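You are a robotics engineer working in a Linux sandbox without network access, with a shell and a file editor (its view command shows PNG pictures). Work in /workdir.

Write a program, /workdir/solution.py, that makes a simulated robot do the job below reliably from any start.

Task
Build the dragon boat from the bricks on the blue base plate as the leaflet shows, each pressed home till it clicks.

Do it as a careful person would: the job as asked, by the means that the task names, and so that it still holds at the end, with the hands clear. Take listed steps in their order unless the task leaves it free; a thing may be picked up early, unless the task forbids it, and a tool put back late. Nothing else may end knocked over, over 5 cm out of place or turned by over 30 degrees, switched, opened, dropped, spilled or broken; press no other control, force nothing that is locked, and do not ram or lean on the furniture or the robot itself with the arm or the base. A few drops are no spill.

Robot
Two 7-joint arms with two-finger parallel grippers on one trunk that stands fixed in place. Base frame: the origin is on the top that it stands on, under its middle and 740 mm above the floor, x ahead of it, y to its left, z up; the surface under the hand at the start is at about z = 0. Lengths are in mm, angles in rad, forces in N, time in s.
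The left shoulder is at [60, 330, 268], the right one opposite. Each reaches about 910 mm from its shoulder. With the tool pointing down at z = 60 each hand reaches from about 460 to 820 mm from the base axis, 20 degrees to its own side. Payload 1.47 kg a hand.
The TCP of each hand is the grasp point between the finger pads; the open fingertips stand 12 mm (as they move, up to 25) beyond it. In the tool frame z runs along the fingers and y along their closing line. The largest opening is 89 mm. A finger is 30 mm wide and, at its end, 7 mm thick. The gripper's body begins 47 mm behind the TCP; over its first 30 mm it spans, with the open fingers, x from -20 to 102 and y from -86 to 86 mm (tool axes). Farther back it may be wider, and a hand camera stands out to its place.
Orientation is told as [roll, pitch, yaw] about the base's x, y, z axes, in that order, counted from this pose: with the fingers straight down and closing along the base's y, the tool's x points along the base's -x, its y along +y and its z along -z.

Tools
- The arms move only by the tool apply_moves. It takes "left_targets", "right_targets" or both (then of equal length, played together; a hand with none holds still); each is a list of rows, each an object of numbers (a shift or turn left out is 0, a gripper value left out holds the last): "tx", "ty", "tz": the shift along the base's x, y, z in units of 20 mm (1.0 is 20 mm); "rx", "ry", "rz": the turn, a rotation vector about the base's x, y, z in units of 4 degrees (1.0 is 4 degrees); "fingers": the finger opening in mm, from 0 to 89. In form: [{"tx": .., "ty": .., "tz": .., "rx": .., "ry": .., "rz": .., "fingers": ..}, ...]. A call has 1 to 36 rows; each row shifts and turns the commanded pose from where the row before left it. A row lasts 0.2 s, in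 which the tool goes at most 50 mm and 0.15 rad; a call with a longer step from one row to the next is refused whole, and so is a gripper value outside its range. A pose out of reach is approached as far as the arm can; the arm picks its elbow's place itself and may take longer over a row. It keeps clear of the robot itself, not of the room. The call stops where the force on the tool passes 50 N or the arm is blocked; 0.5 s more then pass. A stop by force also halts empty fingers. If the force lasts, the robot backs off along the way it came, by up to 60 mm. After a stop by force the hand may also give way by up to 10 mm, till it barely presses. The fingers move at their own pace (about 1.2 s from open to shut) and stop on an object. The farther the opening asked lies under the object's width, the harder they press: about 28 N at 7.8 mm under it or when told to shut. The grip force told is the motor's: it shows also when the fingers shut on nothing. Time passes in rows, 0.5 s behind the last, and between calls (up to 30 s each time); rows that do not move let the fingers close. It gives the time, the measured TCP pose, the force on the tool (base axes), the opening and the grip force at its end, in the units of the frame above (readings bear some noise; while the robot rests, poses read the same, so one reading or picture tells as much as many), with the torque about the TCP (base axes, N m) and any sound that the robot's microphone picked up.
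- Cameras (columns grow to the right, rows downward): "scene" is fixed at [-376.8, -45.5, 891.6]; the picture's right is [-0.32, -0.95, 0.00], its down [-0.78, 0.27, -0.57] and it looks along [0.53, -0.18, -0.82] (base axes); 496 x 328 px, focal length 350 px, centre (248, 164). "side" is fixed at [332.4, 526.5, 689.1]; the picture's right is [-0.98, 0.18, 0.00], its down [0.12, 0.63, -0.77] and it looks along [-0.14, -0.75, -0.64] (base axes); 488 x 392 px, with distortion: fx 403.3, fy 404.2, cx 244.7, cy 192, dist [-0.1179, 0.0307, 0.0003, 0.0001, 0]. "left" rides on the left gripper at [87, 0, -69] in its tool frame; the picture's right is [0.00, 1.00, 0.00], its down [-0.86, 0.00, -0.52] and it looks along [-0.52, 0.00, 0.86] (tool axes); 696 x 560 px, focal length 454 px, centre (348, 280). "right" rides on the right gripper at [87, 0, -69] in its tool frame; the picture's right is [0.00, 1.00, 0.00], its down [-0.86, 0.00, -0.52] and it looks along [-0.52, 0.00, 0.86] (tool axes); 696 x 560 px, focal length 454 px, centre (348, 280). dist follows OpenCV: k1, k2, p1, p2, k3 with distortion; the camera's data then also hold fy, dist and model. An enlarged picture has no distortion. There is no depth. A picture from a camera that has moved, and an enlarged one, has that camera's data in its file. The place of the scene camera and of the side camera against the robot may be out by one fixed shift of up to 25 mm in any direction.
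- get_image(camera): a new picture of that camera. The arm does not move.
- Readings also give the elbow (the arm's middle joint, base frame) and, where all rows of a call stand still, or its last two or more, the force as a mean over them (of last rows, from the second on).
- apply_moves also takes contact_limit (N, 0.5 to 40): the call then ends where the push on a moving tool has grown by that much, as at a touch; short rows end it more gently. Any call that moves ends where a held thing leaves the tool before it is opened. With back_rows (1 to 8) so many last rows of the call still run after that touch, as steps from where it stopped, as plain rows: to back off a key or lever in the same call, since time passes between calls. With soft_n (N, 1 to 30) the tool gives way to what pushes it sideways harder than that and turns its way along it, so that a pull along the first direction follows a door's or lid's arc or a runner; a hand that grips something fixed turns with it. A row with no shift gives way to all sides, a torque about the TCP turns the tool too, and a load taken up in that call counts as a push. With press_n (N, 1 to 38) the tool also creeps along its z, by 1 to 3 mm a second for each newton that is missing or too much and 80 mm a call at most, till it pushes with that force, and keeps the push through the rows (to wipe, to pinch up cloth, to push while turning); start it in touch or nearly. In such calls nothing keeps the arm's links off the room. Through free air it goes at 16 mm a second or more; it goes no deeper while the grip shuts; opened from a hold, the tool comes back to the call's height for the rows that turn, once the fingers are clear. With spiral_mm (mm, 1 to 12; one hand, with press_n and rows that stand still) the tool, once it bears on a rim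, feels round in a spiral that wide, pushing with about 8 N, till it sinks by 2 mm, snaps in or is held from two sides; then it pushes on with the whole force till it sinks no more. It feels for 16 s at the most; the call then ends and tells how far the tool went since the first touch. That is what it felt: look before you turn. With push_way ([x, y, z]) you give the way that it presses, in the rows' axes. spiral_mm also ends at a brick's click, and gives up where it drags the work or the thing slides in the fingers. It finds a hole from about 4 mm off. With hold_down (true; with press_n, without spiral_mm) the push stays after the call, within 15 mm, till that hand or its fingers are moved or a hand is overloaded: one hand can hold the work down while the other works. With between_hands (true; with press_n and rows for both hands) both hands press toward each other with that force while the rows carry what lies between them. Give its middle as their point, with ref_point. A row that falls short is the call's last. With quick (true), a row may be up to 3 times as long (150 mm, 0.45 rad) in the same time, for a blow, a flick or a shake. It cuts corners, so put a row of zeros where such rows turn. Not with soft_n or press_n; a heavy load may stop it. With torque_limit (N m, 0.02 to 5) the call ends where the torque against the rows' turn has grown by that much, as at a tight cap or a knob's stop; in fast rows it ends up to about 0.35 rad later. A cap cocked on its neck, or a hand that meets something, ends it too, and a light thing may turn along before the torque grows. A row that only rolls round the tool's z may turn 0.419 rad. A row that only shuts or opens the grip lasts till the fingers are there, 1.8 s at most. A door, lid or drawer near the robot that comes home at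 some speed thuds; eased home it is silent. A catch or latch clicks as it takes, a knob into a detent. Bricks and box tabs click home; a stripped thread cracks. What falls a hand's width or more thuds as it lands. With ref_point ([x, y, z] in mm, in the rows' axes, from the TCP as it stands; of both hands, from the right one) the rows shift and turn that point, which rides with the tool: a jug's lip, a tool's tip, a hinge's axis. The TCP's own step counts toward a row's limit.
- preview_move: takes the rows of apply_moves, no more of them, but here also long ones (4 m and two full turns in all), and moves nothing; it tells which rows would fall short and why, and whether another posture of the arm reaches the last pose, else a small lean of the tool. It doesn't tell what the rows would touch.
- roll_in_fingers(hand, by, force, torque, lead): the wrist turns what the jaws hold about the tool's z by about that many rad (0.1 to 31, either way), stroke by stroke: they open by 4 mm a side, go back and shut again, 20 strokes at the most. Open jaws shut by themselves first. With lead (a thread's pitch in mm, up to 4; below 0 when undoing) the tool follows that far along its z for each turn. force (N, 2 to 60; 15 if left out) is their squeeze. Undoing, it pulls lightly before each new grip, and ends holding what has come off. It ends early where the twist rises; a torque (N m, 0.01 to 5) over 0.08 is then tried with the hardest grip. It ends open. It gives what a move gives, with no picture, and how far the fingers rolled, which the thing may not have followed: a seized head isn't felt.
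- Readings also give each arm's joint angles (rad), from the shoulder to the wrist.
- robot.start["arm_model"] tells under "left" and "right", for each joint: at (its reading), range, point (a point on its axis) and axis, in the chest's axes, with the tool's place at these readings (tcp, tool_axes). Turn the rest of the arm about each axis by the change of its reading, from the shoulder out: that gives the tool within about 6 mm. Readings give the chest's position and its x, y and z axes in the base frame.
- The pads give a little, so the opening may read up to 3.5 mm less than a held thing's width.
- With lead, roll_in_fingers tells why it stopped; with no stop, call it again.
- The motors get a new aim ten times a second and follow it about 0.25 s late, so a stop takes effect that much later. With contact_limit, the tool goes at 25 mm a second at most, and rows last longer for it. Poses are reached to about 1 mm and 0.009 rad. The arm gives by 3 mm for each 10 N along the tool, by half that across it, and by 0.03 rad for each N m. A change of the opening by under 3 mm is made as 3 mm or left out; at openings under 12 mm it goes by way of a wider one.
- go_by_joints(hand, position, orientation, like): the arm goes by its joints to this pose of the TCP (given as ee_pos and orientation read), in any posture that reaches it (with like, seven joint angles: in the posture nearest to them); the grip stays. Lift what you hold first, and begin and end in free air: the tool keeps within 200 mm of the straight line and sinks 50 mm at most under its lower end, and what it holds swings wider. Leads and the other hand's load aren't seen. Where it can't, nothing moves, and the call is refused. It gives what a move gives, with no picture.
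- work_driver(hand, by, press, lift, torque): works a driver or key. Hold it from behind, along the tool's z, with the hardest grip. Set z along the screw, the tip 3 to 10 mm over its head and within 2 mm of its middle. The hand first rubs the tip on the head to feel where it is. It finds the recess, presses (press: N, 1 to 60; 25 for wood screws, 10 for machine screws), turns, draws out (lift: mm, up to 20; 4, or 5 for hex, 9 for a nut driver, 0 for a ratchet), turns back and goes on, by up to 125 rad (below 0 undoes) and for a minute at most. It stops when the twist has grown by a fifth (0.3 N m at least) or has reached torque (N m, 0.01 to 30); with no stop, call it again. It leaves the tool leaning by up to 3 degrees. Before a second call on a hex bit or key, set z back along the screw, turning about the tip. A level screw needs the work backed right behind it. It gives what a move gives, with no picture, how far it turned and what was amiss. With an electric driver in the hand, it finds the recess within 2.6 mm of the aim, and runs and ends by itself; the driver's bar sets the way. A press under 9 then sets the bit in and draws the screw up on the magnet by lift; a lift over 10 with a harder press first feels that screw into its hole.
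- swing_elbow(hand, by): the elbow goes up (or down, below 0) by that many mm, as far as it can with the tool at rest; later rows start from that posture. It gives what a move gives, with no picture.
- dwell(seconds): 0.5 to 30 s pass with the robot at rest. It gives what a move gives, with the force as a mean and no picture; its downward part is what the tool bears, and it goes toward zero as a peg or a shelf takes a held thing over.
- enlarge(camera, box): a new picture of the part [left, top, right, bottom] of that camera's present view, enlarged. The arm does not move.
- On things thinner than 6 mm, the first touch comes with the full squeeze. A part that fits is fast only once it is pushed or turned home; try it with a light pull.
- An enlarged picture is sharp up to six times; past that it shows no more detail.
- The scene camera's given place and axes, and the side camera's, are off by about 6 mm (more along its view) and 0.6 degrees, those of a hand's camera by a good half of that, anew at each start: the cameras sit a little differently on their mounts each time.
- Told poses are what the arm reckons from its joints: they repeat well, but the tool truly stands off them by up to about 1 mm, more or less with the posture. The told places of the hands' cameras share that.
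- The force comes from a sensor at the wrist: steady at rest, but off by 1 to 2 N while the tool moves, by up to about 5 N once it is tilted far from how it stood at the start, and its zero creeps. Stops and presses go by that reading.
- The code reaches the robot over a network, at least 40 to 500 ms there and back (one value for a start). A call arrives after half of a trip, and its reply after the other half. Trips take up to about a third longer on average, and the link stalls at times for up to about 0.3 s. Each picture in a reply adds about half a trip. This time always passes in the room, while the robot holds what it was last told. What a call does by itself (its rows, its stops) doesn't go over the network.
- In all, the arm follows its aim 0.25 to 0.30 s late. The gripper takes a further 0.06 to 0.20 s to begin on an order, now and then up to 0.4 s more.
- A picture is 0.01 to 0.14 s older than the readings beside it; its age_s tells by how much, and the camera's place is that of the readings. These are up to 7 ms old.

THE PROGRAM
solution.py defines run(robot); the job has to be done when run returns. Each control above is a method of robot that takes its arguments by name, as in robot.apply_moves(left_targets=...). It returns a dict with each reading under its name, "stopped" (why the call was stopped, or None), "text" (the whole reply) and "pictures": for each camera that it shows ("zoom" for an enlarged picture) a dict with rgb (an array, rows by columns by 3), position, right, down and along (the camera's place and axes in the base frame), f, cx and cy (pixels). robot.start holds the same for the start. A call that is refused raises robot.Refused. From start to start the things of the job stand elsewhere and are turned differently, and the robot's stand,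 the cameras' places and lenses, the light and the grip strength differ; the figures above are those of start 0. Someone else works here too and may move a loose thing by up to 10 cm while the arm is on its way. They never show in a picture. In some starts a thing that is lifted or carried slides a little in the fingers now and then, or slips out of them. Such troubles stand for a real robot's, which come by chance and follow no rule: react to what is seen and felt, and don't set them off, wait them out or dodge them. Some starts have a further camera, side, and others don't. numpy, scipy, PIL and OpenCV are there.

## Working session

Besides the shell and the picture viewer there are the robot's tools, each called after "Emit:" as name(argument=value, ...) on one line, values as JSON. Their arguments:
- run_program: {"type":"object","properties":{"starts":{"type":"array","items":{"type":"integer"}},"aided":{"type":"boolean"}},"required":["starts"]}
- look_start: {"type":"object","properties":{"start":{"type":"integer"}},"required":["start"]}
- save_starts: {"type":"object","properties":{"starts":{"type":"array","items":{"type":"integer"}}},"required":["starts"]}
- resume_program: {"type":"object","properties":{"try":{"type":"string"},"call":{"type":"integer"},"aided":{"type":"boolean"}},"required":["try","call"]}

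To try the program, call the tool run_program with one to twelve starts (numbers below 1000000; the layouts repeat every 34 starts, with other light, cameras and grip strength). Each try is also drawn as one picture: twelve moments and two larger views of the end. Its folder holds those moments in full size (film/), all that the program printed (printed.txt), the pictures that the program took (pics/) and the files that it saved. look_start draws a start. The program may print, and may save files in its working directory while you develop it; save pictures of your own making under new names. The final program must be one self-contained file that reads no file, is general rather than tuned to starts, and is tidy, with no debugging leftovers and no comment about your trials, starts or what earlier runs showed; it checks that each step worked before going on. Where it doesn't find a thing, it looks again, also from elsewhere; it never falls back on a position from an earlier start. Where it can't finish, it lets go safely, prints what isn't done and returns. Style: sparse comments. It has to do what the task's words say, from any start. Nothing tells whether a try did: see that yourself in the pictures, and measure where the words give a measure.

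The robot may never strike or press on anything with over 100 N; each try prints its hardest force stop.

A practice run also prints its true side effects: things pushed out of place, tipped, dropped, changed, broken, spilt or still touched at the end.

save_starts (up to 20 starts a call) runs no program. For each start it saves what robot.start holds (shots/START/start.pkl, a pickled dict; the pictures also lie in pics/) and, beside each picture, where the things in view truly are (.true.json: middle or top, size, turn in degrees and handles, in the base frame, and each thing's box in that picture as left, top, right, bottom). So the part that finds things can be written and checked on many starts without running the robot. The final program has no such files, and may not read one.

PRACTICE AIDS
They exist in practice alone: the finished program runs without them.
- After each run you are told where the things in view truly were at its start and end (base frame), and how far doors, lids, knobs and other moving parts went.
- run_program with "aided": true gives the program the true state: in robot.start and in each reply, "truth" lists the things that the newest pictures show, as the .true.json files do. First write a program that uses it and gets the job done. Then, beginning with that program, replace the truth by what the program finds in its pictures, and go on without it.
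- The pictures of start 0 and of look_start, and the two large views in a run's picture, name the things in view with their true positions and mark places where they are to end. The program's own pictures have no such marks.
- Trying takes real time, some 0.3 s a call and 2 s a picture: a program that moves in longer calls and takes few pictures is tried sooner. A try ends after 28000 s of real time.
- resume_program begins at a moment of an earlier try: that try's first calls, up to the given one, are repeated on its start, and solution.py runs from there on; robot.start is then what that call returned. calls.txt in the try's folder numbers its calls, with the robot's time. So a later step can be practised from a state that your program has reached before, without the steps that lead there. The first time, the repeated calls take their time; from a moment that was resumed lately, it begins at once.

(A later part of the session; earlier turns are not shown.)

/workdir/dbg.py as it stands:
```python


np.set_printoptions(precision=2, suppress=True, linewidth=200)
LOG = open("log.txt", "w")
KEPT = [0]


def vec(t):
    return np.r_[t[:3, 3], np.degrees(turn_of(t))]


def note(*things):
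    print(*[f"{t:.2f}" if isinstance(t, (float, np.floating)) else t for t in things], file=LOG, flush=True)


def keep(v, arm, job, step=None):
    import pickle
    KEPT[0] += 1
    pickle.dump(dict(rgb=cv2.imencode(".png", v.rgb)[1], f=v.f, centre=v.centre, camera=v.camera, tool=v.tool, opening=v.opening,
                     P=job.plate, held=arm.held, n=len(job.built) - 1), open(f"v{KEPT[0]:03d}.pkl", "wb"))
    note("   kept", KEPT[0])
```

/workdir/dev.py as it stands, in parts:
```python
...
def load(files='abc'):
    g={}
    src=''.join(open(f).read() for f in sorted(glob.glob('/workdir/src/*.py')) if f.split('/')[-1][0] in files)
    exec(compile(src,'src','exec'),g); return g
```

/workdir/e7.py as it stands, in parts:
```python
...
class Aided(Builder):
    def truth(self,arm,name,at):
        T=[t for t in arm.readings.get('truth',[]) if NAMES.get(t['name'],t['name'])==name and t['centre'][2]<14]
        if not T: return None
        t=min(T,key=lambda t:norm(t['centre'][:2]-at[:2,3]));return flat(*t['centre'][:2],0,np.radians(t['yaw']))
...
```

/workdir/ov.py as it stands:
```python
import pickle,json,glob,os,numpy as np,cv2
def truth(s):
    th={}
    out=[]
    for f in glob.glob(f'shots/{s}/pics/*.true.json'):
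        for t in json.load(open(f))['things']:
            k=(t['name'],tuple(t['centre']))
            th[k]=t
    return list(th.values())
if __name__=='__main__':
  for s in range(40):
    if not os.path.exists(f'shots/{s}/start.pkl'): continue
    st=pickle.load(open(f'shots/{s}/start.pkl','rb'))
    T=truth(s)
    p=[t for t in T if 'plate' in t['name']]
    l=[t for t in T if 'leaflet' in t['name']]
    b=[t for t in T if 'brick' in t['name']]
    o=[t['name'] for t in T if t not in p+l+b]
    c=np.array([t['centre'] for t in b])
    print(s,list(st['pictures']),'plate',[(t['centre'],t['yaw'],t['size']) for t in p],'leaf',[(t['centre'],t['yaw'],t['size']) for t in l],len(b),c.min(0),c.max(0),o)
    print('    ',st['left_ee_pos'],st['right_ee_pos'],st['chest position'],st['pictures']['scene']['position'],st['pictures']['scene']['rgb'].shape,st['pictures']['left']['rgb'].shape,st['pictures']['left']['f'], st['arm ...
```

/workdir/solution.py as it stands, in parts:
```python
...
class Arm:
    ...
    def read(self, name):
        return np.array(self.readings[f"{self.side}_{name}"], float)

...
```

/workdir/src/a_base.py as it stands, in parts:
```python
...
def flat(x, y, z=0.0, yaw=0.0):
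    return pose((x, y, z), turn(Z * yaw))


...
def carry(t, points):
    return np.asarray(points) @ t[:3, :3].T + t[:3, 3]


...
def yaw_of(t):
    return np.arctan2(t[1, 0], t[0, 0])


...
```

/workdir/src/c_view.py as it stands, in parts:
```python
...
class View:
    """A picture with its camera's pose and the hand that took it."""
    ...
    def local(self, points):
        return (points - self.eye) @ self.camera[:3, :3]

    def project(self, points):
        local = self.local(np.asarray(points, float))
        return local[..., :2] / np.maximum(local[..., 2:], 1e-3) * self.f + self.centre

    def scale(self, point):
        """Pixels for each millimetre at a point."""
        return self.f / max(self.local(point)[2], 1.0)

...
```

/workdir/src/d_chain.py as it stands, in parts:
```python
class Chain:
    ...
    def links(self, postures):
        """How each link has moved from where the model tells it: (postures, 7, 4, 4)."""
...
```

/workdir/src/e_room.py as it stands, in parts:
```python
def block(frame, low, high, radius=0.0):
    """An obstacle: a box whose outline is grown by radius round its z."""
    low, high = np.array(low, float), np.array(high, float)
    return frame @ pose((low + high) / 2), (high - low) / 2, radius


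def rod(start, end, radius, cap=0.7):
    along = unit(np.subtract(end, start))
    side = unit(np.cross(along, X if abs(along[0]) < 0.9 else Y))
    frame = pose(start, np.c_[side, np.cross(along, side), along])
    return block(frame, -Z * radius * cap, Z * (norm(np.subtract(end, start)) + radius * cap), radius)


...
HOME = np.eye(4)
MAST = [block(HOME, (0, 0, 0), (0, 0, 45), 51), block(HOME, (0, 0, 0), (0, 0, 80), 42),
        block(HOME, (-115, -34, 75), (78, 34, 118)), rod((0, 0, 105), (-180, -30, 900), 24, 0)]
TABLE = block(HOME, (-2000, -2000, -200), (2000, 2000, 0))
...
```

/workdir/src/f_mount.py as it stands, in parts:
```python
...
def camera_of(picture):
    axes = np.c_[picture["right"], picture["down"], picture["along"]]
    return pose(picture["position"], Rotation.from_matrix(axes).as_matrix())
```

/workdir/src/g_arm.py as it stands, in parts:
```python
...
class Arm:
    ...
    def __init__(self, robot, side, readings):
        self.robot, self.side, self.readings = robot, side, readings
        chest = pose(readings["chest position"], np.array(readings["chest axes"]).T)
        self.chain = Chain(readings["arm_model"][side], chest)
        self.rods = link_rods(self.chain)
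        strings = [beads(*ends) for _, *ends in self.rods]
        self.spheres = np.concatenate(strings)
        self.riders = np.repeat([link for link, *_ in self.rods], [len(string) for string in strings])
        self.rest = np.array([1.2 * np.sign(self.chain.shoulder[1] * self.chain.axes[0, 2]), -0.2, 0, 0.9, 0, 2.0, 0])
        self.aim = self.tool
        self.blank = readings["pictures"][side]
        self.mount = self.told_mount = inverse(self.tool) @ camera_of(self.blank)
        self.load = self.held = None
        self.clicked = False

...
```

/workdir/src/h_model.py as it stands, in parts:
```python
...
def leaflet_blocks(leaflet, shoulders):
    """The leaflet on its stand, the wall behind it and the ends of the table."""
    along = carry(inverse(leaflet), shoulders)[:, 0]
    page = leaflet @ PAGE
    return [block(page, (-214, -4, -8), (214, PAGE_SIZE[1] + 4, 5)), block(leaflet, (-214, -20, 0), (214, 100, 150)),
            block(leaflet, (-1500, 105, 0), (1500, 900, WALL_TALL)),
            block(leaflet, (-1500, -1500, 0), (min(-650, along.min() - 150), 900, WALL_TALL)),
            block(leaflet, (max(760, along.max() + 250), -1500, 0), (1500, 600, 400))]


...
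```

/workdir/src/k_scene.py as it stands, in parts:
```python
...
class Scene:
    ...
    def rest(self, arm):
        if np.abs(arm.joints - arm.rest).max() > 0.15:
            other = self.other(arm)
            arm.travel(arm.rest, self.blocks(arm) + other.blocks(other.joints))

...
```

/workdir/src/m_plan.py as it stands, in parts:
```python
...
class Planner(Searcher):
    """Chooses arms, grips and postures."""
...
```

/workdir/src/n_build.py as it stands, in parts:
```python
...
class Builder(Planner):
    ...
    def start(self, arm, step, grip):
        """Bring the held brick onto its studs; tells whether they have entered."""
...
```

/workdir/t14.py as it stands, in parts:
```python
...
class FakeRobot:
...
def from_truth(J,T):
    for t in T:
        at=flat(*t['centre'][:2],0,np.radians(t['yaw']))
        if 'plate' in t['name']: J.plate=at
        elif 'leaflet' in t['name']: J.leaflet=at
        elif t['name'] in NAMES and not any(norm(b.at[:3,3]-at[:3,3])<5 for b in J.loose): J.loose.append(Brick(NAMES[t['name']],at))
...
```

View /workdir/o.png

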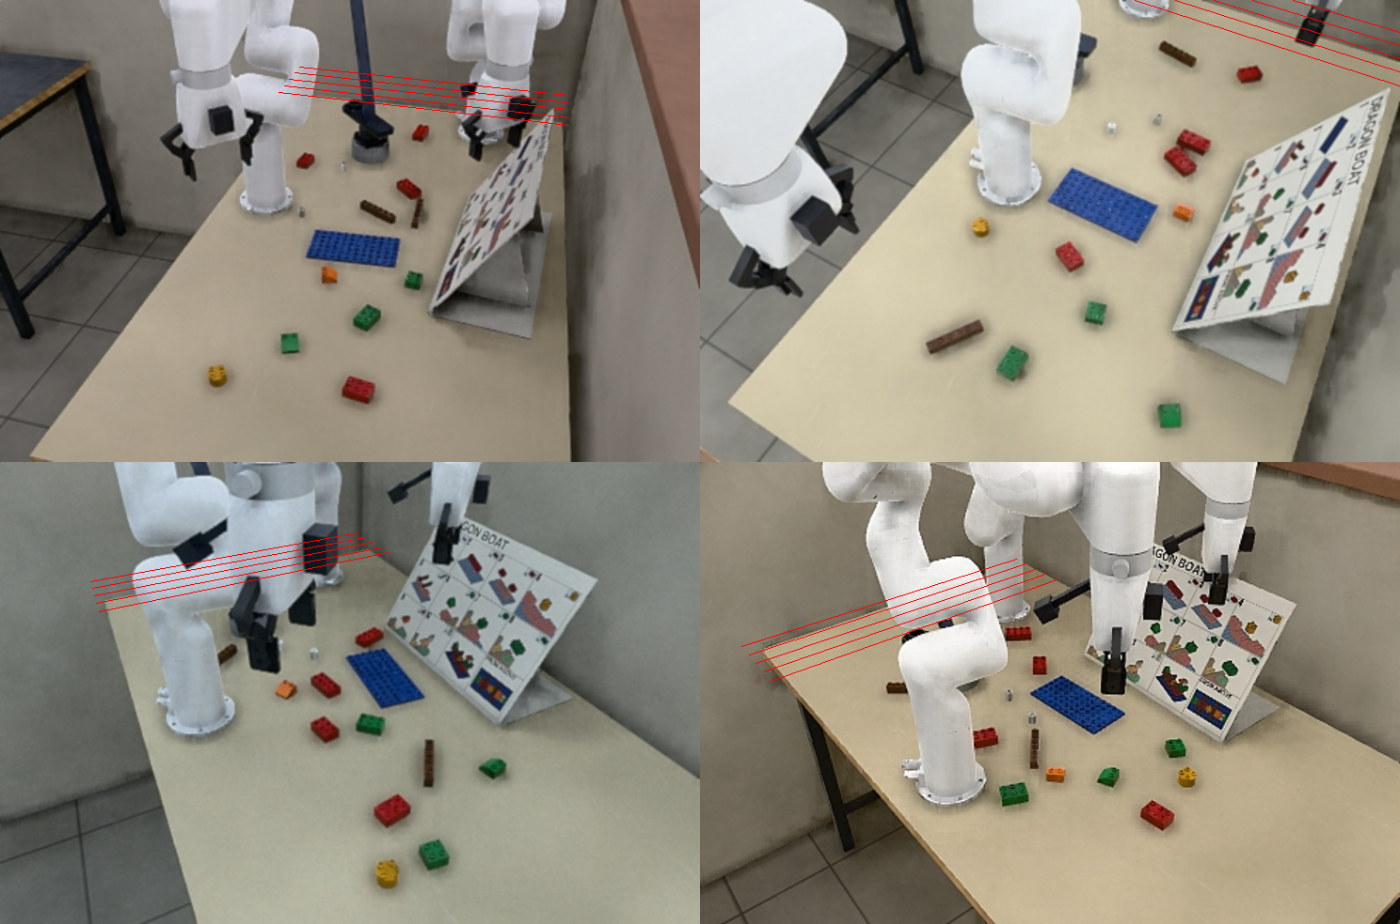

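```bash
cd /workdir && cat > t15.py <<'EOF'
from t14 import *
st=pickle.load(open(f'shots/3/start.pkl','rb'));J=Planner(FakeRobot(st))
for a in J.arms:
    q=a.rest.copy();q[0]=0;L=a.chain.links(q[None])[0]
    for link,s,e,r in a.rods[:5]: print(link,(carry(L[link],[s,e])-a.chain.shoulder*[1,1,0]).round().tolist(),r)
EOF
python t15.py
sed -i 's/self.rest = np.array(\[1.2 \*/self.rest = np.array([0.2 */' src/g_arm.py; sed -i 's/along.min() - 150/along.min() - 165/' src/h_model.py
export OMP_NUM_THREADS=1 OPENBLAS_NUM_THREADS=1; (python t14.py $(seq 0 16) > o1.txt 2>&1 &  python t14.py $(seq 17 33) > o2.txt 2>&1; wait; cat o1.txt o2.txt | grep -e '!' -e '\^\^\^\^\^' -e FAIL -e Error)
```

```text
1 [[-0.0, 0.0, 268.0], [0.0, 85.0, 268.0]] 50
1 [[0.0, 85.0, 268.0], [-32.0, 75.0, 426.0]] 50
2 [[-32.0, -0.0, 426.0], [-58.0, -0.0, 555.0]] 48
2 [[-7.0, 0.0, 566.0], [-7.0, -60.0, 566.0]] 52
3 [[-7.0, -60.0, 566.0], [-21.0, -45.0, 669.0]] 48
1 [[0.0, 0.0, 268.0], [-0.0, 85.0, 268.0]] 50
1 [[-0.0, 85.0, 268.0], [-32.0, 75.0, 426.0]] 50
2 [[-32.0, -0.0, 426.0], [-58.0, -0.0, 555.0]] 48
2 [[-7.0, -0.0, 566.0], [-7.0, -60.0, 566.0]] 52
3 [[-7.0, -60.0, 566.0], [-21.0, -45.0, 669.0]] 48
0 [246.  52.] ^R5/-0.4 ^^^R4/-0.2 R5/-0.4 R5 R4/-0.2 (9)R9/0.4 ^^^^^L7/0.4 R5/-0.4 R2 R3 R2 ^^^L3 (inf)^^^r-0.2>^^R6s 15s
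2 [32. 32.] ^^^L2 ^^^^^R4 R3 ^^^^R4/-0.2 R2 ^^L5 R5 R3 ^L2 R2 R3 ^^^R5 (inf)^r-0.6>^L5s 14s
7 [157. 253.] ^^^^R7/-0.6 (inf)^^r-0.4>!^^^^^^^L5/-0.4 R5/-0.4 R5/-0.2 R5/-0.2 R6/0.2 R7/-0.4 R5/-0.4 ^L3/-0.2 R5/-0.4 R4/0.2 R5/-0.2 (inf)^r0.2>R6s 25s
15 [226. 133.] ^^^^L6/-0.6 L7/-0.4 R2 R4/0.2 R5/-0.4 R6/-0.2 ^R5 R8/0.6 R5/-0.4 ^^^^^R6/-0.6 R3 R3 ^^R7s 12s
20 [35. 39.] ^^L2 ^^^^^R5/-0.2 R3 R4/-0.2 R2 ^^L5 R7/0.2 R4/-0.2 R2 R2 ^L2 ^^L3 (inf)^^r-0.4>R5s 12s
21 [32. 32.] R7/-0.6 ^^^L8/-0.6 R2 R2 R2 ^^^^^^L7/0.4 R7/-0.2 ^L2 L2 R6/-0.4 R5/0.4 ^^^L4 R7s 15s
30 [32. 32.] L2 ^^L3/0.2 ^R2 L2 L2 ^R4 ^^^L7/0.2 L5/-0.4 L2 ^^^^^R4 R2 L3 L6s 11s
33 [32. 32.] ^L2 L7/-0.6 L2 R2 ^^R6/0.2 ^L4 ^^^^^L5 L2 R3 R3 R3 R4 L8s 8s
```

```bash
cd /workdir && cat > t15.py <<'EOF'
from t14 import *
ims=[]
for s in (3,20,2,31):
    st=pickle.load(open(f'shots/{s}/start.pkl','rb'));J=Planner(FakeRobot(st));from_truth(J,ov.truth(s))
    y=yaw_of(J.leaflet);T=flat(*J.arms[0].chain.shoulder[:2],0,round(y/(np.pi/4))*np.pi/4)
    p=st['pictures']['side'];v=View(p,camera_of(p),HOME,0);rgb=p['rgb']
    if 'dist' in p: K=np.array([[p['f'],0,p['cx']],[0,p['fy'],p['cy']],[0,0,1]]);rgb=cv2.undistort(rgb,K,np.array(p['dist']))
    k=700/rgb.shape[1];im=cv2.resize(rgb[...,::-1],None,fx=k,fy=k)
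    for u in (-100,-150,-200):
        for z,c in ((0,(0,0,255)),(495,(0,255,0))):
            for a in np.arange(-600,600,40):
                q=carry(T,[[u,a,z],[u,a+20,z]])
                if (v.local(q)[:,2]>50).all(): q=(v.project(q)*k).astype(int);cv2.line(im,tuple(q[0]),tuple(q[1]),c,1)
    ims.append(cv2.copyMakeBorder(im,0,600,0,0,0)[:520,:700])
cv2.imwrite('o.png',np.vstack([np.hstack(ims[:2]),np.hstack(ims[2:])]))
EOF
python t15.py
```

```text
(no output)
```

View /workdir/o.png

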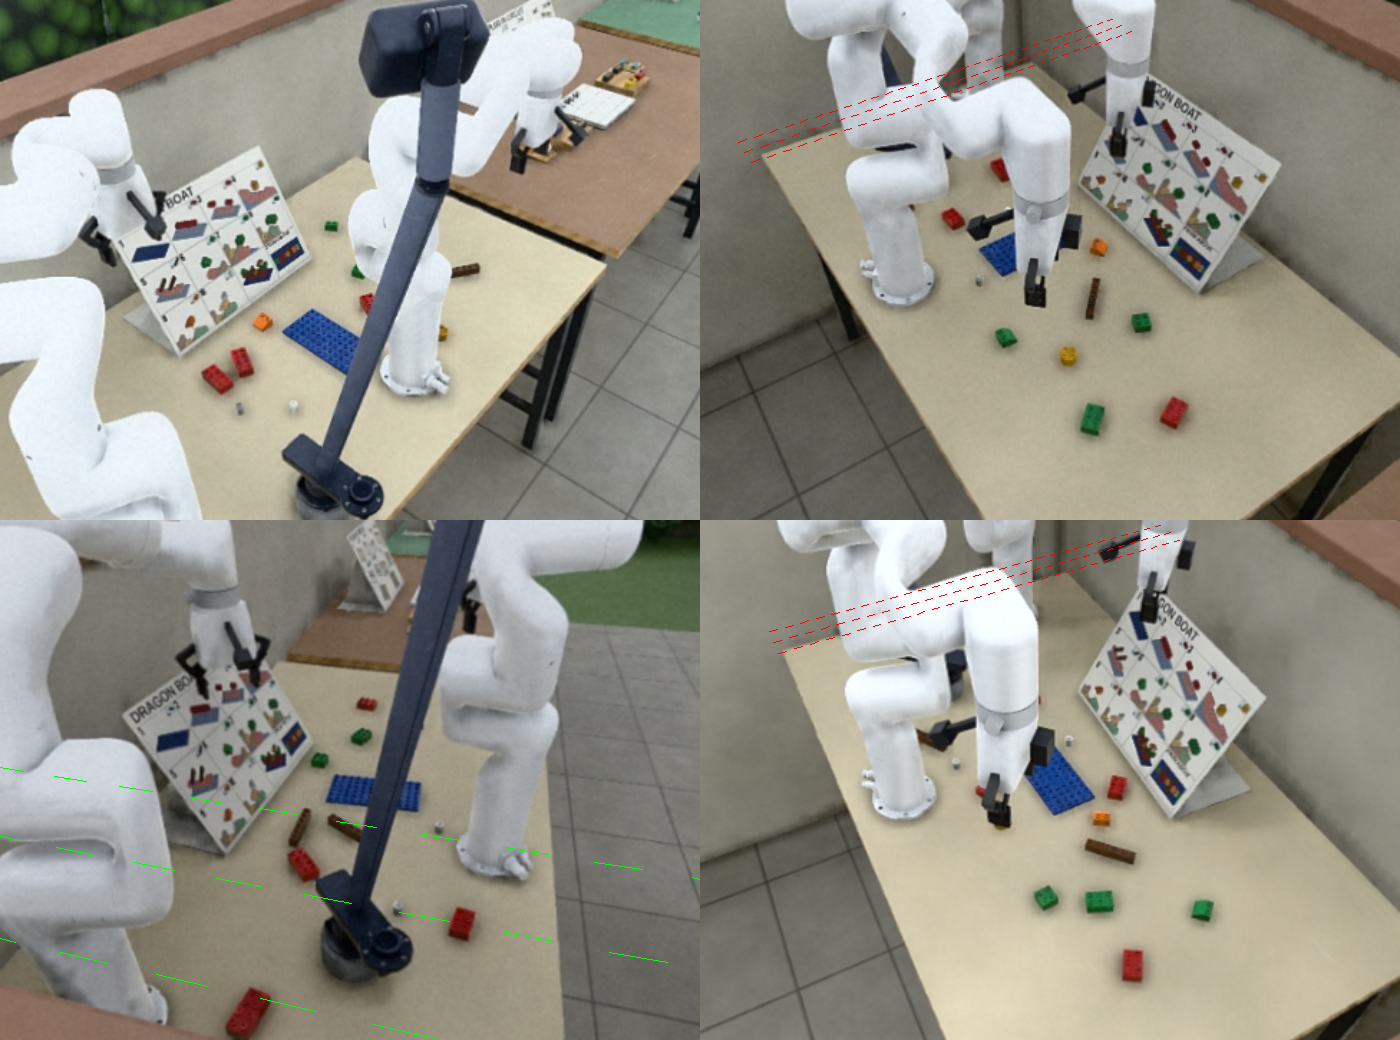

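```bash
cd /workdir && cat > t15.py <<'EOF'
from t14 import *
st=pickle.load(open(f'shots/3/start.pkl','rb'));p=st['pictures']['side'];v=View(p,camera_of(p),HOME,0);k=700/p['rgb'].shape[1]
for t in (2,2.4,2.6,2.8,3,3.5):
    q=np.array([0,0,105])+t*np.array([-46,-10,207]);print(q,v.project(q)*k,[ (v.project(q+Z*z)*k).round() for z in (100,150,200)],v.scale(q)*k)
EOF
python t15.py
```

```text
[-92 -20 519] [375.67 280.28] [array([378., 210.]), array([379., 170.]), array([381., 126.])] 0.8567993366618165
[-110.4  -24.   601.8] [393.24 227.82] [array([397., 146.]), array([400.,  99.]), array([403.,  47.])] 0.9276274779840109
[-119.6  -26.   643.2] [403.15 198.19] [array([409., 110.]), array([412.,  58.]), array([415.,   1.])] 0.9676221874246262
[-128.8  -28.   684.6] [413.96 165.9 ] [array([421.,  69.]), array([425.,  13.]), array([429., -50.])] 1.011221037766583
[-138  -30  726] [425.8  130.56] [array([434.,  25.]), array([439., -37.]), array([ 445., -108.])] 1.0589341992408579
[-161.   -35.   829.5] [460.91  25.67] [array([ 475., -110.]), array([ 484., -191.]), array([ 494., -285.])] 1.2005502388193061
```

```bash
cd /workdir && python - <<'EOF'
s=open('src/e_room.py').read()
s=s.replace("rod((0, 0, 105), (-180, -30, 900), 24, 0)]","rod((0, 0, 105), (-135, -28, 700), 25, 0),\n        block(HOME, (-215, -120, 640), (-45, 80, 900))]")
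open('src/e_room.py','w').write(s)
EOF
cat src/*.py dbg.py e7.py > solution.py
```

```text
(no output)
```

Emit:
run_program(starts=[1,5], aided=true)

```text
start 1: the program ran to its end; ended at 753 s after 519 calls; force stops 0; side effects: none; picture: runs/019_start1/film.png
truly, at the start (base frame, mm): blue base plate middle [303.0, 55.0, 5.0], turned -90.0 degrees; red two-by-four brick middle [282.0, 280.0, 12.0], turned 103.0 degrees; red two-by-four brick middle [335.0, 424.0, 12.0], turned 73.0 degrees; red two-by-three brick middle [297.0, -148.0, 12.0], turned 86.0 degrees; red two-by-three brick middle [336.0, 529.0, 12.0], turned -140.0 degrees; yellow round brick middle [329.0, 190.0, 12.0], turned 140.0 degrees; brown one-by-six brick middle [206.0, 106.0, 12.0], turned -118.0 degrees; brown one-by-six brick middle [162.0, 202.0, 12.0], turned 1.0 degrees; green two-by-two sloped brick middle [110.0, -127.0, 12.0], turned 155.0 degrees; green two-by-two brick middle [483.0, -159.0, 12.0], turned -93.0 degrees; green two-by-three brick middle [190.0, -19.0, 12.0], turned 118.0 degrees; orange two-by-two sloped brick middle [208.0, -190.0, 12.0], turned 33.0 degrees; white round brick middle [277.0, 500.0, 12.0], turned -123.0 degrees; white round brick middle [355.0, 341.0, 12.0], turned 36.0 degrees; leaflet middle [571.0, 144.0, 133.0], turned -89.0 degrees
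truly, at the end (base frame, mm): blue base plate middle [323.0, 69.0, 5.0], turned -91.0 degrees; red two-by-four brick middle [323.0, 37.0, 18.0], turned 89.0 degrees; red two-by-four brick middle [324.0, 101.0, 18.0], turned 89.0 degrees; red two-by-three brick middle [326.0, -50.0, 24.0], turned -92.0 degrees; red two-by-three brick middle [325.0, 125.0, 38.0], turned 89.0 degrees; yellow round brick middle [323.0, 69.0, 37.0], turned 179.0 degrees; brown one-by-six brick middle [322.0, 29.0, 37.0], turned -1.0 degrees; brown one-by-six brick middle [324.0, 93.0, 37.0], turned -1.0 degrees; green two-by-two sloped brick middle [325.0, -71.0, 17.0], turned 87.0 degrees; green two-by-two brick middle [325.0, 134.0, 57.0], turned 89.0 degrees; green two-by-three brick middle [325.0, 142.0, 76.0], turned -91.0 degrees; orange two-by-two sloped brick middle [324.0, 119.0, 95.0], turned -91.0 degrees; white round brick middle [317.0, 143.0, 95.0], turned 0.0 degrees; white round brick middle [333.0, 143.0, 95.0], turned 150.0 degrees

start 5: the program ran to its end; ended at 621 s after 481 calls; force stops 0; side effects: none; picture: runs/019_start5/film.png
truly, at the start (base frame, mm): blue base plate middle [289.0, 0.0, 5.0], turned -97.0 degrees; red two-by-four brick middle [185.0, 454.0, 12.0], turned -119.0 degrees; red two-by-four brick middle [381.0, 610.0, 12.0], turned -100.0 degrees; red two-by-three brick middle [360.0, 170.0, 12.0], turned -61.0 degrees; red two-by-three brick middle [113.0, 535.0, 12.0], turned -94.0 degrees; yellow round brick middle [57.0, -92.0, 12.0], turned -109.0 degrees; brown one-by-six brick middle [224.0, -313.0, 12.0], turned 159.0 degrees; brown one-by-six brick middle [237.0, 252.0, 12.0], turned -74.0 degrees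; green two-by-two sloped brick middle [393.0, -68.0, 12.0], turned -161.0 degrees; green two-by-two brick middle [221.0, -237.0, 12.0], turned 12.0 degrees; green two-by-three brick middle [206.0, -155.0, 12.0], turned 110.0 degrees; orange two-by-two sloped brick middle [153.0, 20.0, 12.0], turned 136.0 degrees; white round brick middle [289.0, 267.0, 12.0], turned 96.0 degrees; white round brick middle [205.0, 542.0, 12.0], turned -151.0 degrees; leaflet middle [547.0, 125.0, 133.0], turned -92.0 degrees
truly, at the end (base frame, mm): blue base plate middle [295.0, 1.0, 5.0], turned -97.0 degrees; red two-by-four brick middle [299.0, 33.0, 18.0], turned 83.0 degrees; red two-by-four brick middle [291.0, -30.0, 18.0], turned 83.0 degrees; red two-by-three brick middle [283.0, -91.0, 20.0], turned -97.0 degrees; red two-by-three brick middle [302.0, 57.0, 37.0], turned 83.0 degrees; yellow round brick middle [295.0, 1.0, 37.0], turned 83.0 degrees; brown one-by-six brick middle [298.0, 25.0, 37.0], turned -7.0 degrees; brown one-by-six brick middle [290.0, -38.0, 37.0], turned -7.0 degrees; green two-by-two sloped brick middle [282.0, -106.0, 35.0], turned 83.0 degrees; green two-by-two brick middle [303.0, 65.0, 57.0], turned 83.0 degrees; green two-by-three brick middle [304.0, 73.0, 76.0], turned -97.0 degrees; orange two-by-two sloped brick middle [301.0, 49.0, 95.0], turned -97.0 degrees; white round brick middle [178.0, 249.0, 8.0], turned 136.0 degrees; white round brick middle [296.0, 74.0, 95.0], turned -97.0 degrees
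```

```bash
cd /workdir && grep -v -e kept -e ^load runs/019_start1/log.txt | cut -c1-150 | tail -n +3 | grep -v -e '^align' -e '^  error' -e '^brick' -e '^model'
```

```text
cal True [ 0.13  1.24 -2.87 -0.02  0.01  0.04]
STEP red two-by-four right 1.83 lean 0 [  0.     0.    31.57 180.    -0.     0.  ] False
grip 31.60 26.8
touch 3.30 False drift [ 0.59 -0.2  -0.  ]
STARTED at 0
press 12 [-1.1 -2.4 12.1] False [ 1.03  1.07 -3.37 -0.15  0.35  0.05]
press 18 [-2.5 -2.4 15.4] False [ 1.92  1.38 -1.26 -0.27  0.13  0.05]
press 24 [-3.2 -5.5 24.8] True [ 2.22  1.88  0.13 -0.32  0.24  0.05]
STEP red two-by-four left 2.00 lean 0 [  0.     0.    31.57   0.   180.     0.  ] False
grip 31.60 26.5
enter -0.10
touch 4.20 False drift [-0.37 -0.06 -0.  ]
STARTED at 0
press 12 [-3.5  1.7 12.5] False [ 1.01  0.64 -3.73  1.25 -0.1  -0.05]
press 18 [-3.8  3.8 17.4] False [ 1.01  0.55 -3.13  1.37 -0.22 -0.05]
press 24 [-4.7  5.3 24. ] False [ 1.82 -0.44 -0.73  1.25  0.01 -0.05]
finger press 12 [-1.7 -2.3 10.6] True [ 1.42 -2.11 -0.44  0.52  0.23  0.08]
STEP red two-by-three left 1.53 lean 0 [ 16.     0.    31.57   0.   180.     0.  ] False
grip 31.60 26.8
touch 2.60 False drift [-0.49 -0.3  -0.  ]
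STARTED at 0
press 12 [-1.3  2.6 12.1] True [ 1.49 -0.76 -0.34 -0.02  0.34 -0.09]
STEP red two-by-three left 1.66 lean 0 [ -8.     0.    31.57   0.   180.     0.  ] False
grip 31.60 26.7
touch 2.30 False drift [-0.53 -0.71 -0.  ]
touch 2.80 False drift [-0.26  0.62 -0.  ]
touch 3.20 False drift [-0.58 -0.47 -0.  ]
touch 2.00 False drift [-0.18 -0.6  -0.  ]
touch 2.50 False drift [-0.42 -0.62 -0.  ]
touch 0.50 False drift [ 0.45 -0.27 -0.  ]
STARTED at 5
press 12 [-1.5  2.6 11.5] False [ 3.35 -1.69 -0.5  -0.16 -1.28  0.25]
press 18 [-3.5  3.3 19. ] False [ 3.96 -2.68 -0.5  -0.05 -1.    0.25]
press 24 [-3.2  4.3 23.2] True [ 4.07 -2.98  0.2   0.18 -1.17  0.25]
STEP yellow round right 3.04 lean 0 [  9.5   -0.    31.57 180.    -0.     0.  ] False
grip 31.60 27.4
touch 2.80 False drift [ 0.22 -0.24 -0.  ]
STARTED at 0
press 12 [-1.3 -3.5 12. ] False [ 1.25  0.74 -0.23 -0.93 -0.52 -0.07]
press 18 [-2.5 -4.8 17.6] True [ 2.04  1.65  0.38 -0.82 -0.52  0.05]
STEP brown one-by-six right 4.50 lean 0 [-35.     0.    31.99 180.    -0.     0.  ] False
grip 15.60 26.4
enter 0.30
touch 2.00 False drift [-0.52 -0.41 -0.  ]
STARTED at 0
more [-0.1 -0.6  3.8]
finger press 12 [-1.1 -1.7 11.5] True [ 1.05 -1.67 -0.45  0.23  0.29  0.03]
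STEP brown one-by-six right 5.47 lean 0 [-35.     0.    31.99   0.   180.     0.  ] False
grip 15.60 27.1
enter 3.70
enter 0.40
touch 1.50 False drift [-0.25  0.08 -0.  ]
STARTED at 1
more [-0.1 -0.9  2.2]
finger press 12 [-1.4 -2.6 12.3] True [ 0.67 -1.49 -0.44  0.17  0.17  0.03]
STEP green slope right 4.49 lean 0.20 [   4.88    0.     33.46   -0.   -168.54   -0.  ] False
grip 31.60 26.8
touch 4.80 False drift [ 0.3  -0.37 -0.  ]
touch 1.40 False drift [ 0.2 -0.2 -0. ]
STARTED at 1
press 12 [-1.3 -2.9 10.9] False [ 0.18 -1.21  0.33  0.09  0.34  0.05]
press 18 [-3.  -3.6 16.9] False [-0.73 -1.72  0.87  0.12  0.06  0.17]
press 24 [-1.2 -6.6 22.5] False [-1.22 -2.74  4.53  0.01 -0.29  0.16]
finger press 12 [0.7 0.1 0. ] True [ 0.06  0.05 24.3  -0.17  0.11  0.21]
STEP green two-by-two right 1.61 lean 0 [  0.     0.    31.57 180.    -0.     0.  ] False
grip 31.60 26.6
touch 2.80 False drift [ 0.7  -0.41 -0.  ]
STARTED at 0
press 12 [-0.3 -0.8  8.8] True [ 1.35  1.04 -0.1   0.01  0.19  0.  ]
STEP green two-by-three right 1.66 lean 0 [ -8.     0.    31.57 180.    -0.     0.  ] False
grip 31.60 27.1
touch 3.00 False drift [ 0.06 -0.11 -0.  ]
STARTED at 0
press 12 [-1.1 -2.1  9.8] False [ 2.27  1.   -0.77 -0.09 -1.22 -0.06]
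press 18 [-2.6 -4.1 18.3] True [ 3.46  1.52 -0.07 -0.09 -1.22 -0.06]
STEP orange slope right 3.59 lean -0.20 [  -3.12    0.     33.46 -179.1     0.     17.97] False
grip 31.60 27.6
touch 2.70 False drift [-0.49  0.07 -0.  ]
touch 2.60 False drift [-0.39  0.01 -0.  ]
STARTED at 1
press 12 [-2.5 -3.4 11.5] False [-2.15 -0.34 -0.36  0.57  0.47 -1.13]
press 18 [-2.3 -3.2 16.9] True [-3.41 -1.03  0.51  0.68  0.3  -1.12]
STEP white round left 3.48 lean 0 [  9.5    0.    31.99   0.   180.     0.  ] False
grip 15.60 27.4
enter 0.00
touch 0.00 False drift [-0.19 -0.39 -0.  ]
STARTED at 0
press 12 [-1.6  2.3 13.2] True [-3.56 -1.6   7.1   0.24  1.41 -0.18]
STEP white round left 5.79 lean 0 [   7.78    7.78   44.03   68.88 -166.3    -0.  ] True
stud touch [-0.11 -0.02 -0.25  0.11 -0.11  0.03] [ 0.5 -0.1  0.9]
grip 9.20 26.9
enter -0.10
touch -0.10 False drift [ 0.03 -0.11 -0.  ]
STARTED at 0
press 12 [-2.   1.1 12.1] True [-1.02 -0.09  9.59 -0.65  0.51 -0.25]
```

```bash
cd /workdir && for s in 1 5; do awk '/STEP green slope/{p=1} /STEP green two-by-two/{p=0} p' runs/019_start$s/log.txt | cut -c1-130; done; awk '/STEP white/{p=1} p' runs/019_start5/log.txt | grep -v kept | cut -c1-130 | head -40; ls runs/019_start1 | grep -v pkl; grep -n -i -e heard -e thud runs/019_start1/calls.txt | head -5; sed -n 300,303p runs/019_start1/calls.txt | cut -c1-200
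```

```text
STEP green slope right 4.49 lean 0.20 [   4.88    0.     33.46   -0.   -168.54   -0.  ] False
brick [ 1.01 -0.66 -0.18 -0.    0.01 -0.03] 0.76
grip 31.60 26.8
load [-0.59 -0.05 -0.46 -0.07 -0.05  0.07] 0.81 31.60
model [ 2.42 -2.41  0.01  0.02  0.11 -0.08] 0.84
load [-0.33 -0.    0.55 -0.07  0.02 -0.02] 0.83 31.60
  error [ 1.48  0.04 27.91 -0.18 -0.14  0.02] bearing [ 1.48  0.04 27.91] 0.78
   kept 38
load [-0.06 -0.05  0.04 -0.1   0.07 -0.1 ] 0.87 31.60
  error [ 0.54 -0.2   6.51 -0.23 -0.27 -0.05] bearing [ 0.54 -0.2   6.51] 0.81
   kept 39
align [0.19] [0.11 0.16 0.  ]
touch 4.80 False drift [ 0.3  -0.37 -0.  ]
load [ 0.02  0.02 -0.02  0.07 -0.02  0.08] 0.86 31.60
  error [ 1.41 -0.37  4.09 -0.27  0.24 -0.05] bearing [ 1.41 -0.37  4.09] 0.83
   kept 40
align [0.17] [-0.02  0.17 -0.  ]
touch 1.40 False drift [ 0.2 -0.2 -0. ]
load [ 0.04  0.02 -0.17  0.03  0.14  0.02] 0.82 31.60
  error [-0.05 -0.03  3.06 -0.16  0.53 -0.06] bearing [-0.05 -0.03  3.06] 0.87
   kept 41
STARTED at 1
press 12 [-1.3 -2.9 10.9] False [ 0.18 -1.21  0.33  0.09  0.34  0.05]
press 18 [-3.  -3.6 16.9] False [-0.73 -1.72  0.87  0.12  0.06  0.17]
press 24 [-1.2 -6.6 22.5] False [-1.22 -2.74  4.53  0.01 -0.29  0.16]
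load [ 0.83  0.11  1.22  0.18 -4.74  0.18] 0.74 31.60
  error [ 3.17 -0.14 -7.25 -1.09 -5.79  0.08] bearing [ 3.17 -0.14 -7.25] 0.24
   kept 42
model [ 8.2  -1.37 -2.51 -1.26 -0.44  0.33] 0.69
finger press 12 [0.7 0.1 0. ] True [ 0.06  0.05 24.3  -0.17  0.11  0.21]
STEP green slope left 1.80 lean 0 [  0.     0.    31.57 180.    -0.     0.  ] False
brick [-1.14  0.21 -0.    0.02  0.15 -0.22] 0.71
grip 31.50 20.3
load [-0.17  0.01 -0.03 -0.03  0.04  0.32] 0.69 31.50
model [ 0.5   0.01  0.44  0.09 -0.12 -0.1 ] 0.93
load [ 0.09  0.23  0.23  0.62  0.52 -0.6 ] 0.65 31.50
  error [-0.33  1.48 26.94  0.64  0.53 -0.36] bearing [-0.33  1.48 26.94] 0.83
   kept 34
load [ 0.19 -0.17  0.13 -0.4  -0.1   0.39] 0.69 31.50
  error [ 0.1   0.69  6.77 -0.32 -0.    0.57] bearing [0.1  0.69 6.77] 0.86
   kept 35
align [0.69, 0.15] [ 0.02  0.15 -0.  ]
touch 3.20 False drift [-0.71 -0.07 -0.  ]
load [ 0.09  0.23  0.12  0.54  0.18 -0.57] 0.67 31.50
  error [-0.66  0.14  2.85 -0.33  0.39 -0.35] bearing [-0.66  0.14  2.85] 0.79
   kept 36
STARTED at 0
press 12 [-1.8  0.3 11.4] False [-2.2   0.31  0.01 -0.42 -0.57  0.4 ]
press 18 [-2.5 -2.3 15.3] False [-5.36  0.3   4.27 -0.54 -0.79  0.34]
press 24 [-2.3  2.8 21.4] False [-3.86  1.21 14.7  -0.77 -0.8   0.45]
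load [ 3.08  1.11  3.46  0.12 -1.4   0.87] 0.31 31.50
  error [ -0.23   1.06 -11.45  -0.85  -1.36   0.79] bearing [ -0.23   1.06 -11.45] 0.14
   kept 37
model [ 3.06 -0.16  0.54  0.07  0.12  0.11] 0.23
finger press 12 [-0.9 -1.6  8.9] False [ 3.45 -1.17 19.94  0.23  0.29  0.28]
finger press 20 [-2.3 -3.3 16.6] True [ 6.76 -1.29 24.14  0.4   1.2   0.51]
STEP white round right 3.19 lean 0 [  9.5   -0.    31.99 180.    -0.     0.  ] False
brick [  1.21   1.    -0.37   0.13   0.02 -15.19] 0.86
grip 15.60 21.2
load [ 0.32  0.02 -0.09 -0.14  0.16  0.  ] 0.64 15.60
model [ 0.26 -0.41 -0.07  0.02 -0.02 -0.05] 0.84
load [-0.93  0.01 -0.9  -0.   -0.09 -0.  ] 0.73 15.60
  error [-0.8  -0.43 26.28 -0.12 -0.4  -0.09] bearing [-0.8  -0.43 26.28] 0.81
align [0.2, 0.29, 0.13] [ 0.11 -0.07  0.  ]
enter -0.10
load [-1.26 -0.01 -0.99 -0.    0.02  0.  ] 0.56 15.60
  error [ 0.02  0.14  5.23 -0.06 -0.14 -0.13] bearing [0.02 0.14 5.23] 0.77
align [0.33, 0.1] [-0.   0.1  0. ]
load [ 0.02  0.03  0.02 -0.    0.01 -0.  ] 0.52 15.60
  error [ 0.2   0.35  5.32  0.4  -0.24 -0.11] bearing [0.2  0.35 5.32] 0.76
touch 0.70 False drift [ 0.69 -0.02 -0.  ]
load [ 1.39 -0.01  1.09 -0.01 -0.05 -0.  ] 0.73 15.60
  error [ 1.87  0.22  3.29  0.37 -0.29 -0.12] bearing [1.87 0.22 3.29] 0.75
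STARTED at 0
press 12 [-0.8  1.4 10.6] False [ 4.02  0.47 -2.8   0.26  0.56  0.02]
press 18 [-1.5  1.4 17.1] False [ 6.34  0.46 -2.08  0.2   0.73  0.07]
press 24 [-1.9  3.5 21.7] False [ 9.22  0.35  2.63  0.03  1.14 -0.04]
load [-1.44  0.08 -1.99  0.01  0.01  0.  ] 0.33 15.60
  error [ 9.67  0.3  -4.92 -0.16 -0.91  0.2 ] bearing [ 9.67  0.3  -4.92] 0.61
model [-2.53 -0.01  1.11 -0.22  0.62  0.25] 0.68
finger press 12 [-1.1 -0.2 11.3] False [ 0.46 -2.74  5.2   0.57  0.    0.2 ]
finger press 20 [-2.5  3.1 20.3] False [ 0.46 -6.67  6.    1.2   0.06 -0.02]
finger press 28 [-3.   5.5 28. ] False [  0.64 -10.73   6.8    1.49   0.4   -0.32]
finger press 38 [-3.2  8.6 38.3] False [  0.64 -15.36   8.1    2.12   0.62  -0.44]
STEP white round left 5.95 lean 0 [   7.78    7.78   44.03   68.88 -166.3    -0.  ] True
brick [-1.03 -0.85  0.07 -0.1   0.22 -4.04] 0.92
stud touch [ 0.19 -0.13 -0.2   0.29 -0.17 -0.08] [ 0.5 -0.2  0. ]
grip 9.30 20.7
load [ 1.01  0.81  2.   -0.02  0.01 -0.  ] 0.15 9.30
model [-4.6   1.35  0.46 -0.1   0.27  0.29] 0.82
load [-2.19 -2.1   0.   -0.04  0.03  0.  ] 0.48 9.30
  error [-2.63 -2.06 27.09 -0.06 -0.42 -0.08] bearing [-2.63 -2.06 27.09] 0.60
align [0.63, 0.23, 0.06] [-0.03 -0.05 -0.  ]
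enter 0.30
load [-1.43 -0.95 -2.   -0.01 -0.01 -0.  ] 0.22 9.30
  error [ 0.47  0.88  4.56  0.04 -0.14 -0.07] bearing [0.47 0.88 4.56] 0.57
calls.txt
film
film.png
log.txt
pics
printed.txt
solution.py
300 425.9 s apply_moves
301 427.2 s apply_moves
302 428.7 s go_by_joints
303 430.4 s apply_moves
```

```bash
cd /workdir && ls *.png; ls runs/00[1-6]*/ | head -60; ls runs/019_start1/film
```

```text
o.png
runs/002_start1/:
pics

runs/004_start6/:
calls.txt
film
film.png
pics
printed.txt
solution.py

runs/005_start6/:
calls.txt
film
film.png
panel1.png
panel2.png
panel3.png
panel4.png
panel5.png
panel6.png
panel7.png
panel8.png
pics
printed.txt
solution.py

runs/006_start6/:
calls.txt
film
film.png
panel1.png
panel10.png
panel11.png
panel12.png
panel2.png
panel3.png
panel4.png
panel5.png
panel6.png
panel7.png
panel8.png
panel9.png
pics
printed.txt
solution.py
00_0s.png
01_35s.png
02_59s.png
03_96s.png
04_136s.png
05_189s.png
06_235s.png
07_324s.png
08_451s.png
09_591s.png
10_661s.png
11_753s.png
```

```bash
cd /workdir && python - <<'EOF'
import cv2,numpy as np
ims=[cv2.imread(f'runs/006_start6/panel{i}.png') for i in (2,3,5,6,11,12)]
print([i.shape for i in ims])
ims=[cv2.resize(i,(520,int(520*i.shape[0]/i.shape[1]))) for i in ims]
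h=max(i.shape[0] for i in ims);ims=[cv2.copyMakeBorder(i,0,h-i.shape[0],0,0,0) for i in ims]
cv2.imwrite('o.png',np.vstack([np.hstack(ims[:3]),np.hstack(ims[3:])]))
EOF
```

```text
[(560, 696, 3), (560, 696, 3), (560, 696, 3), (560, 696, 3), (560, 696, 3), (560, 696, 3)]
```

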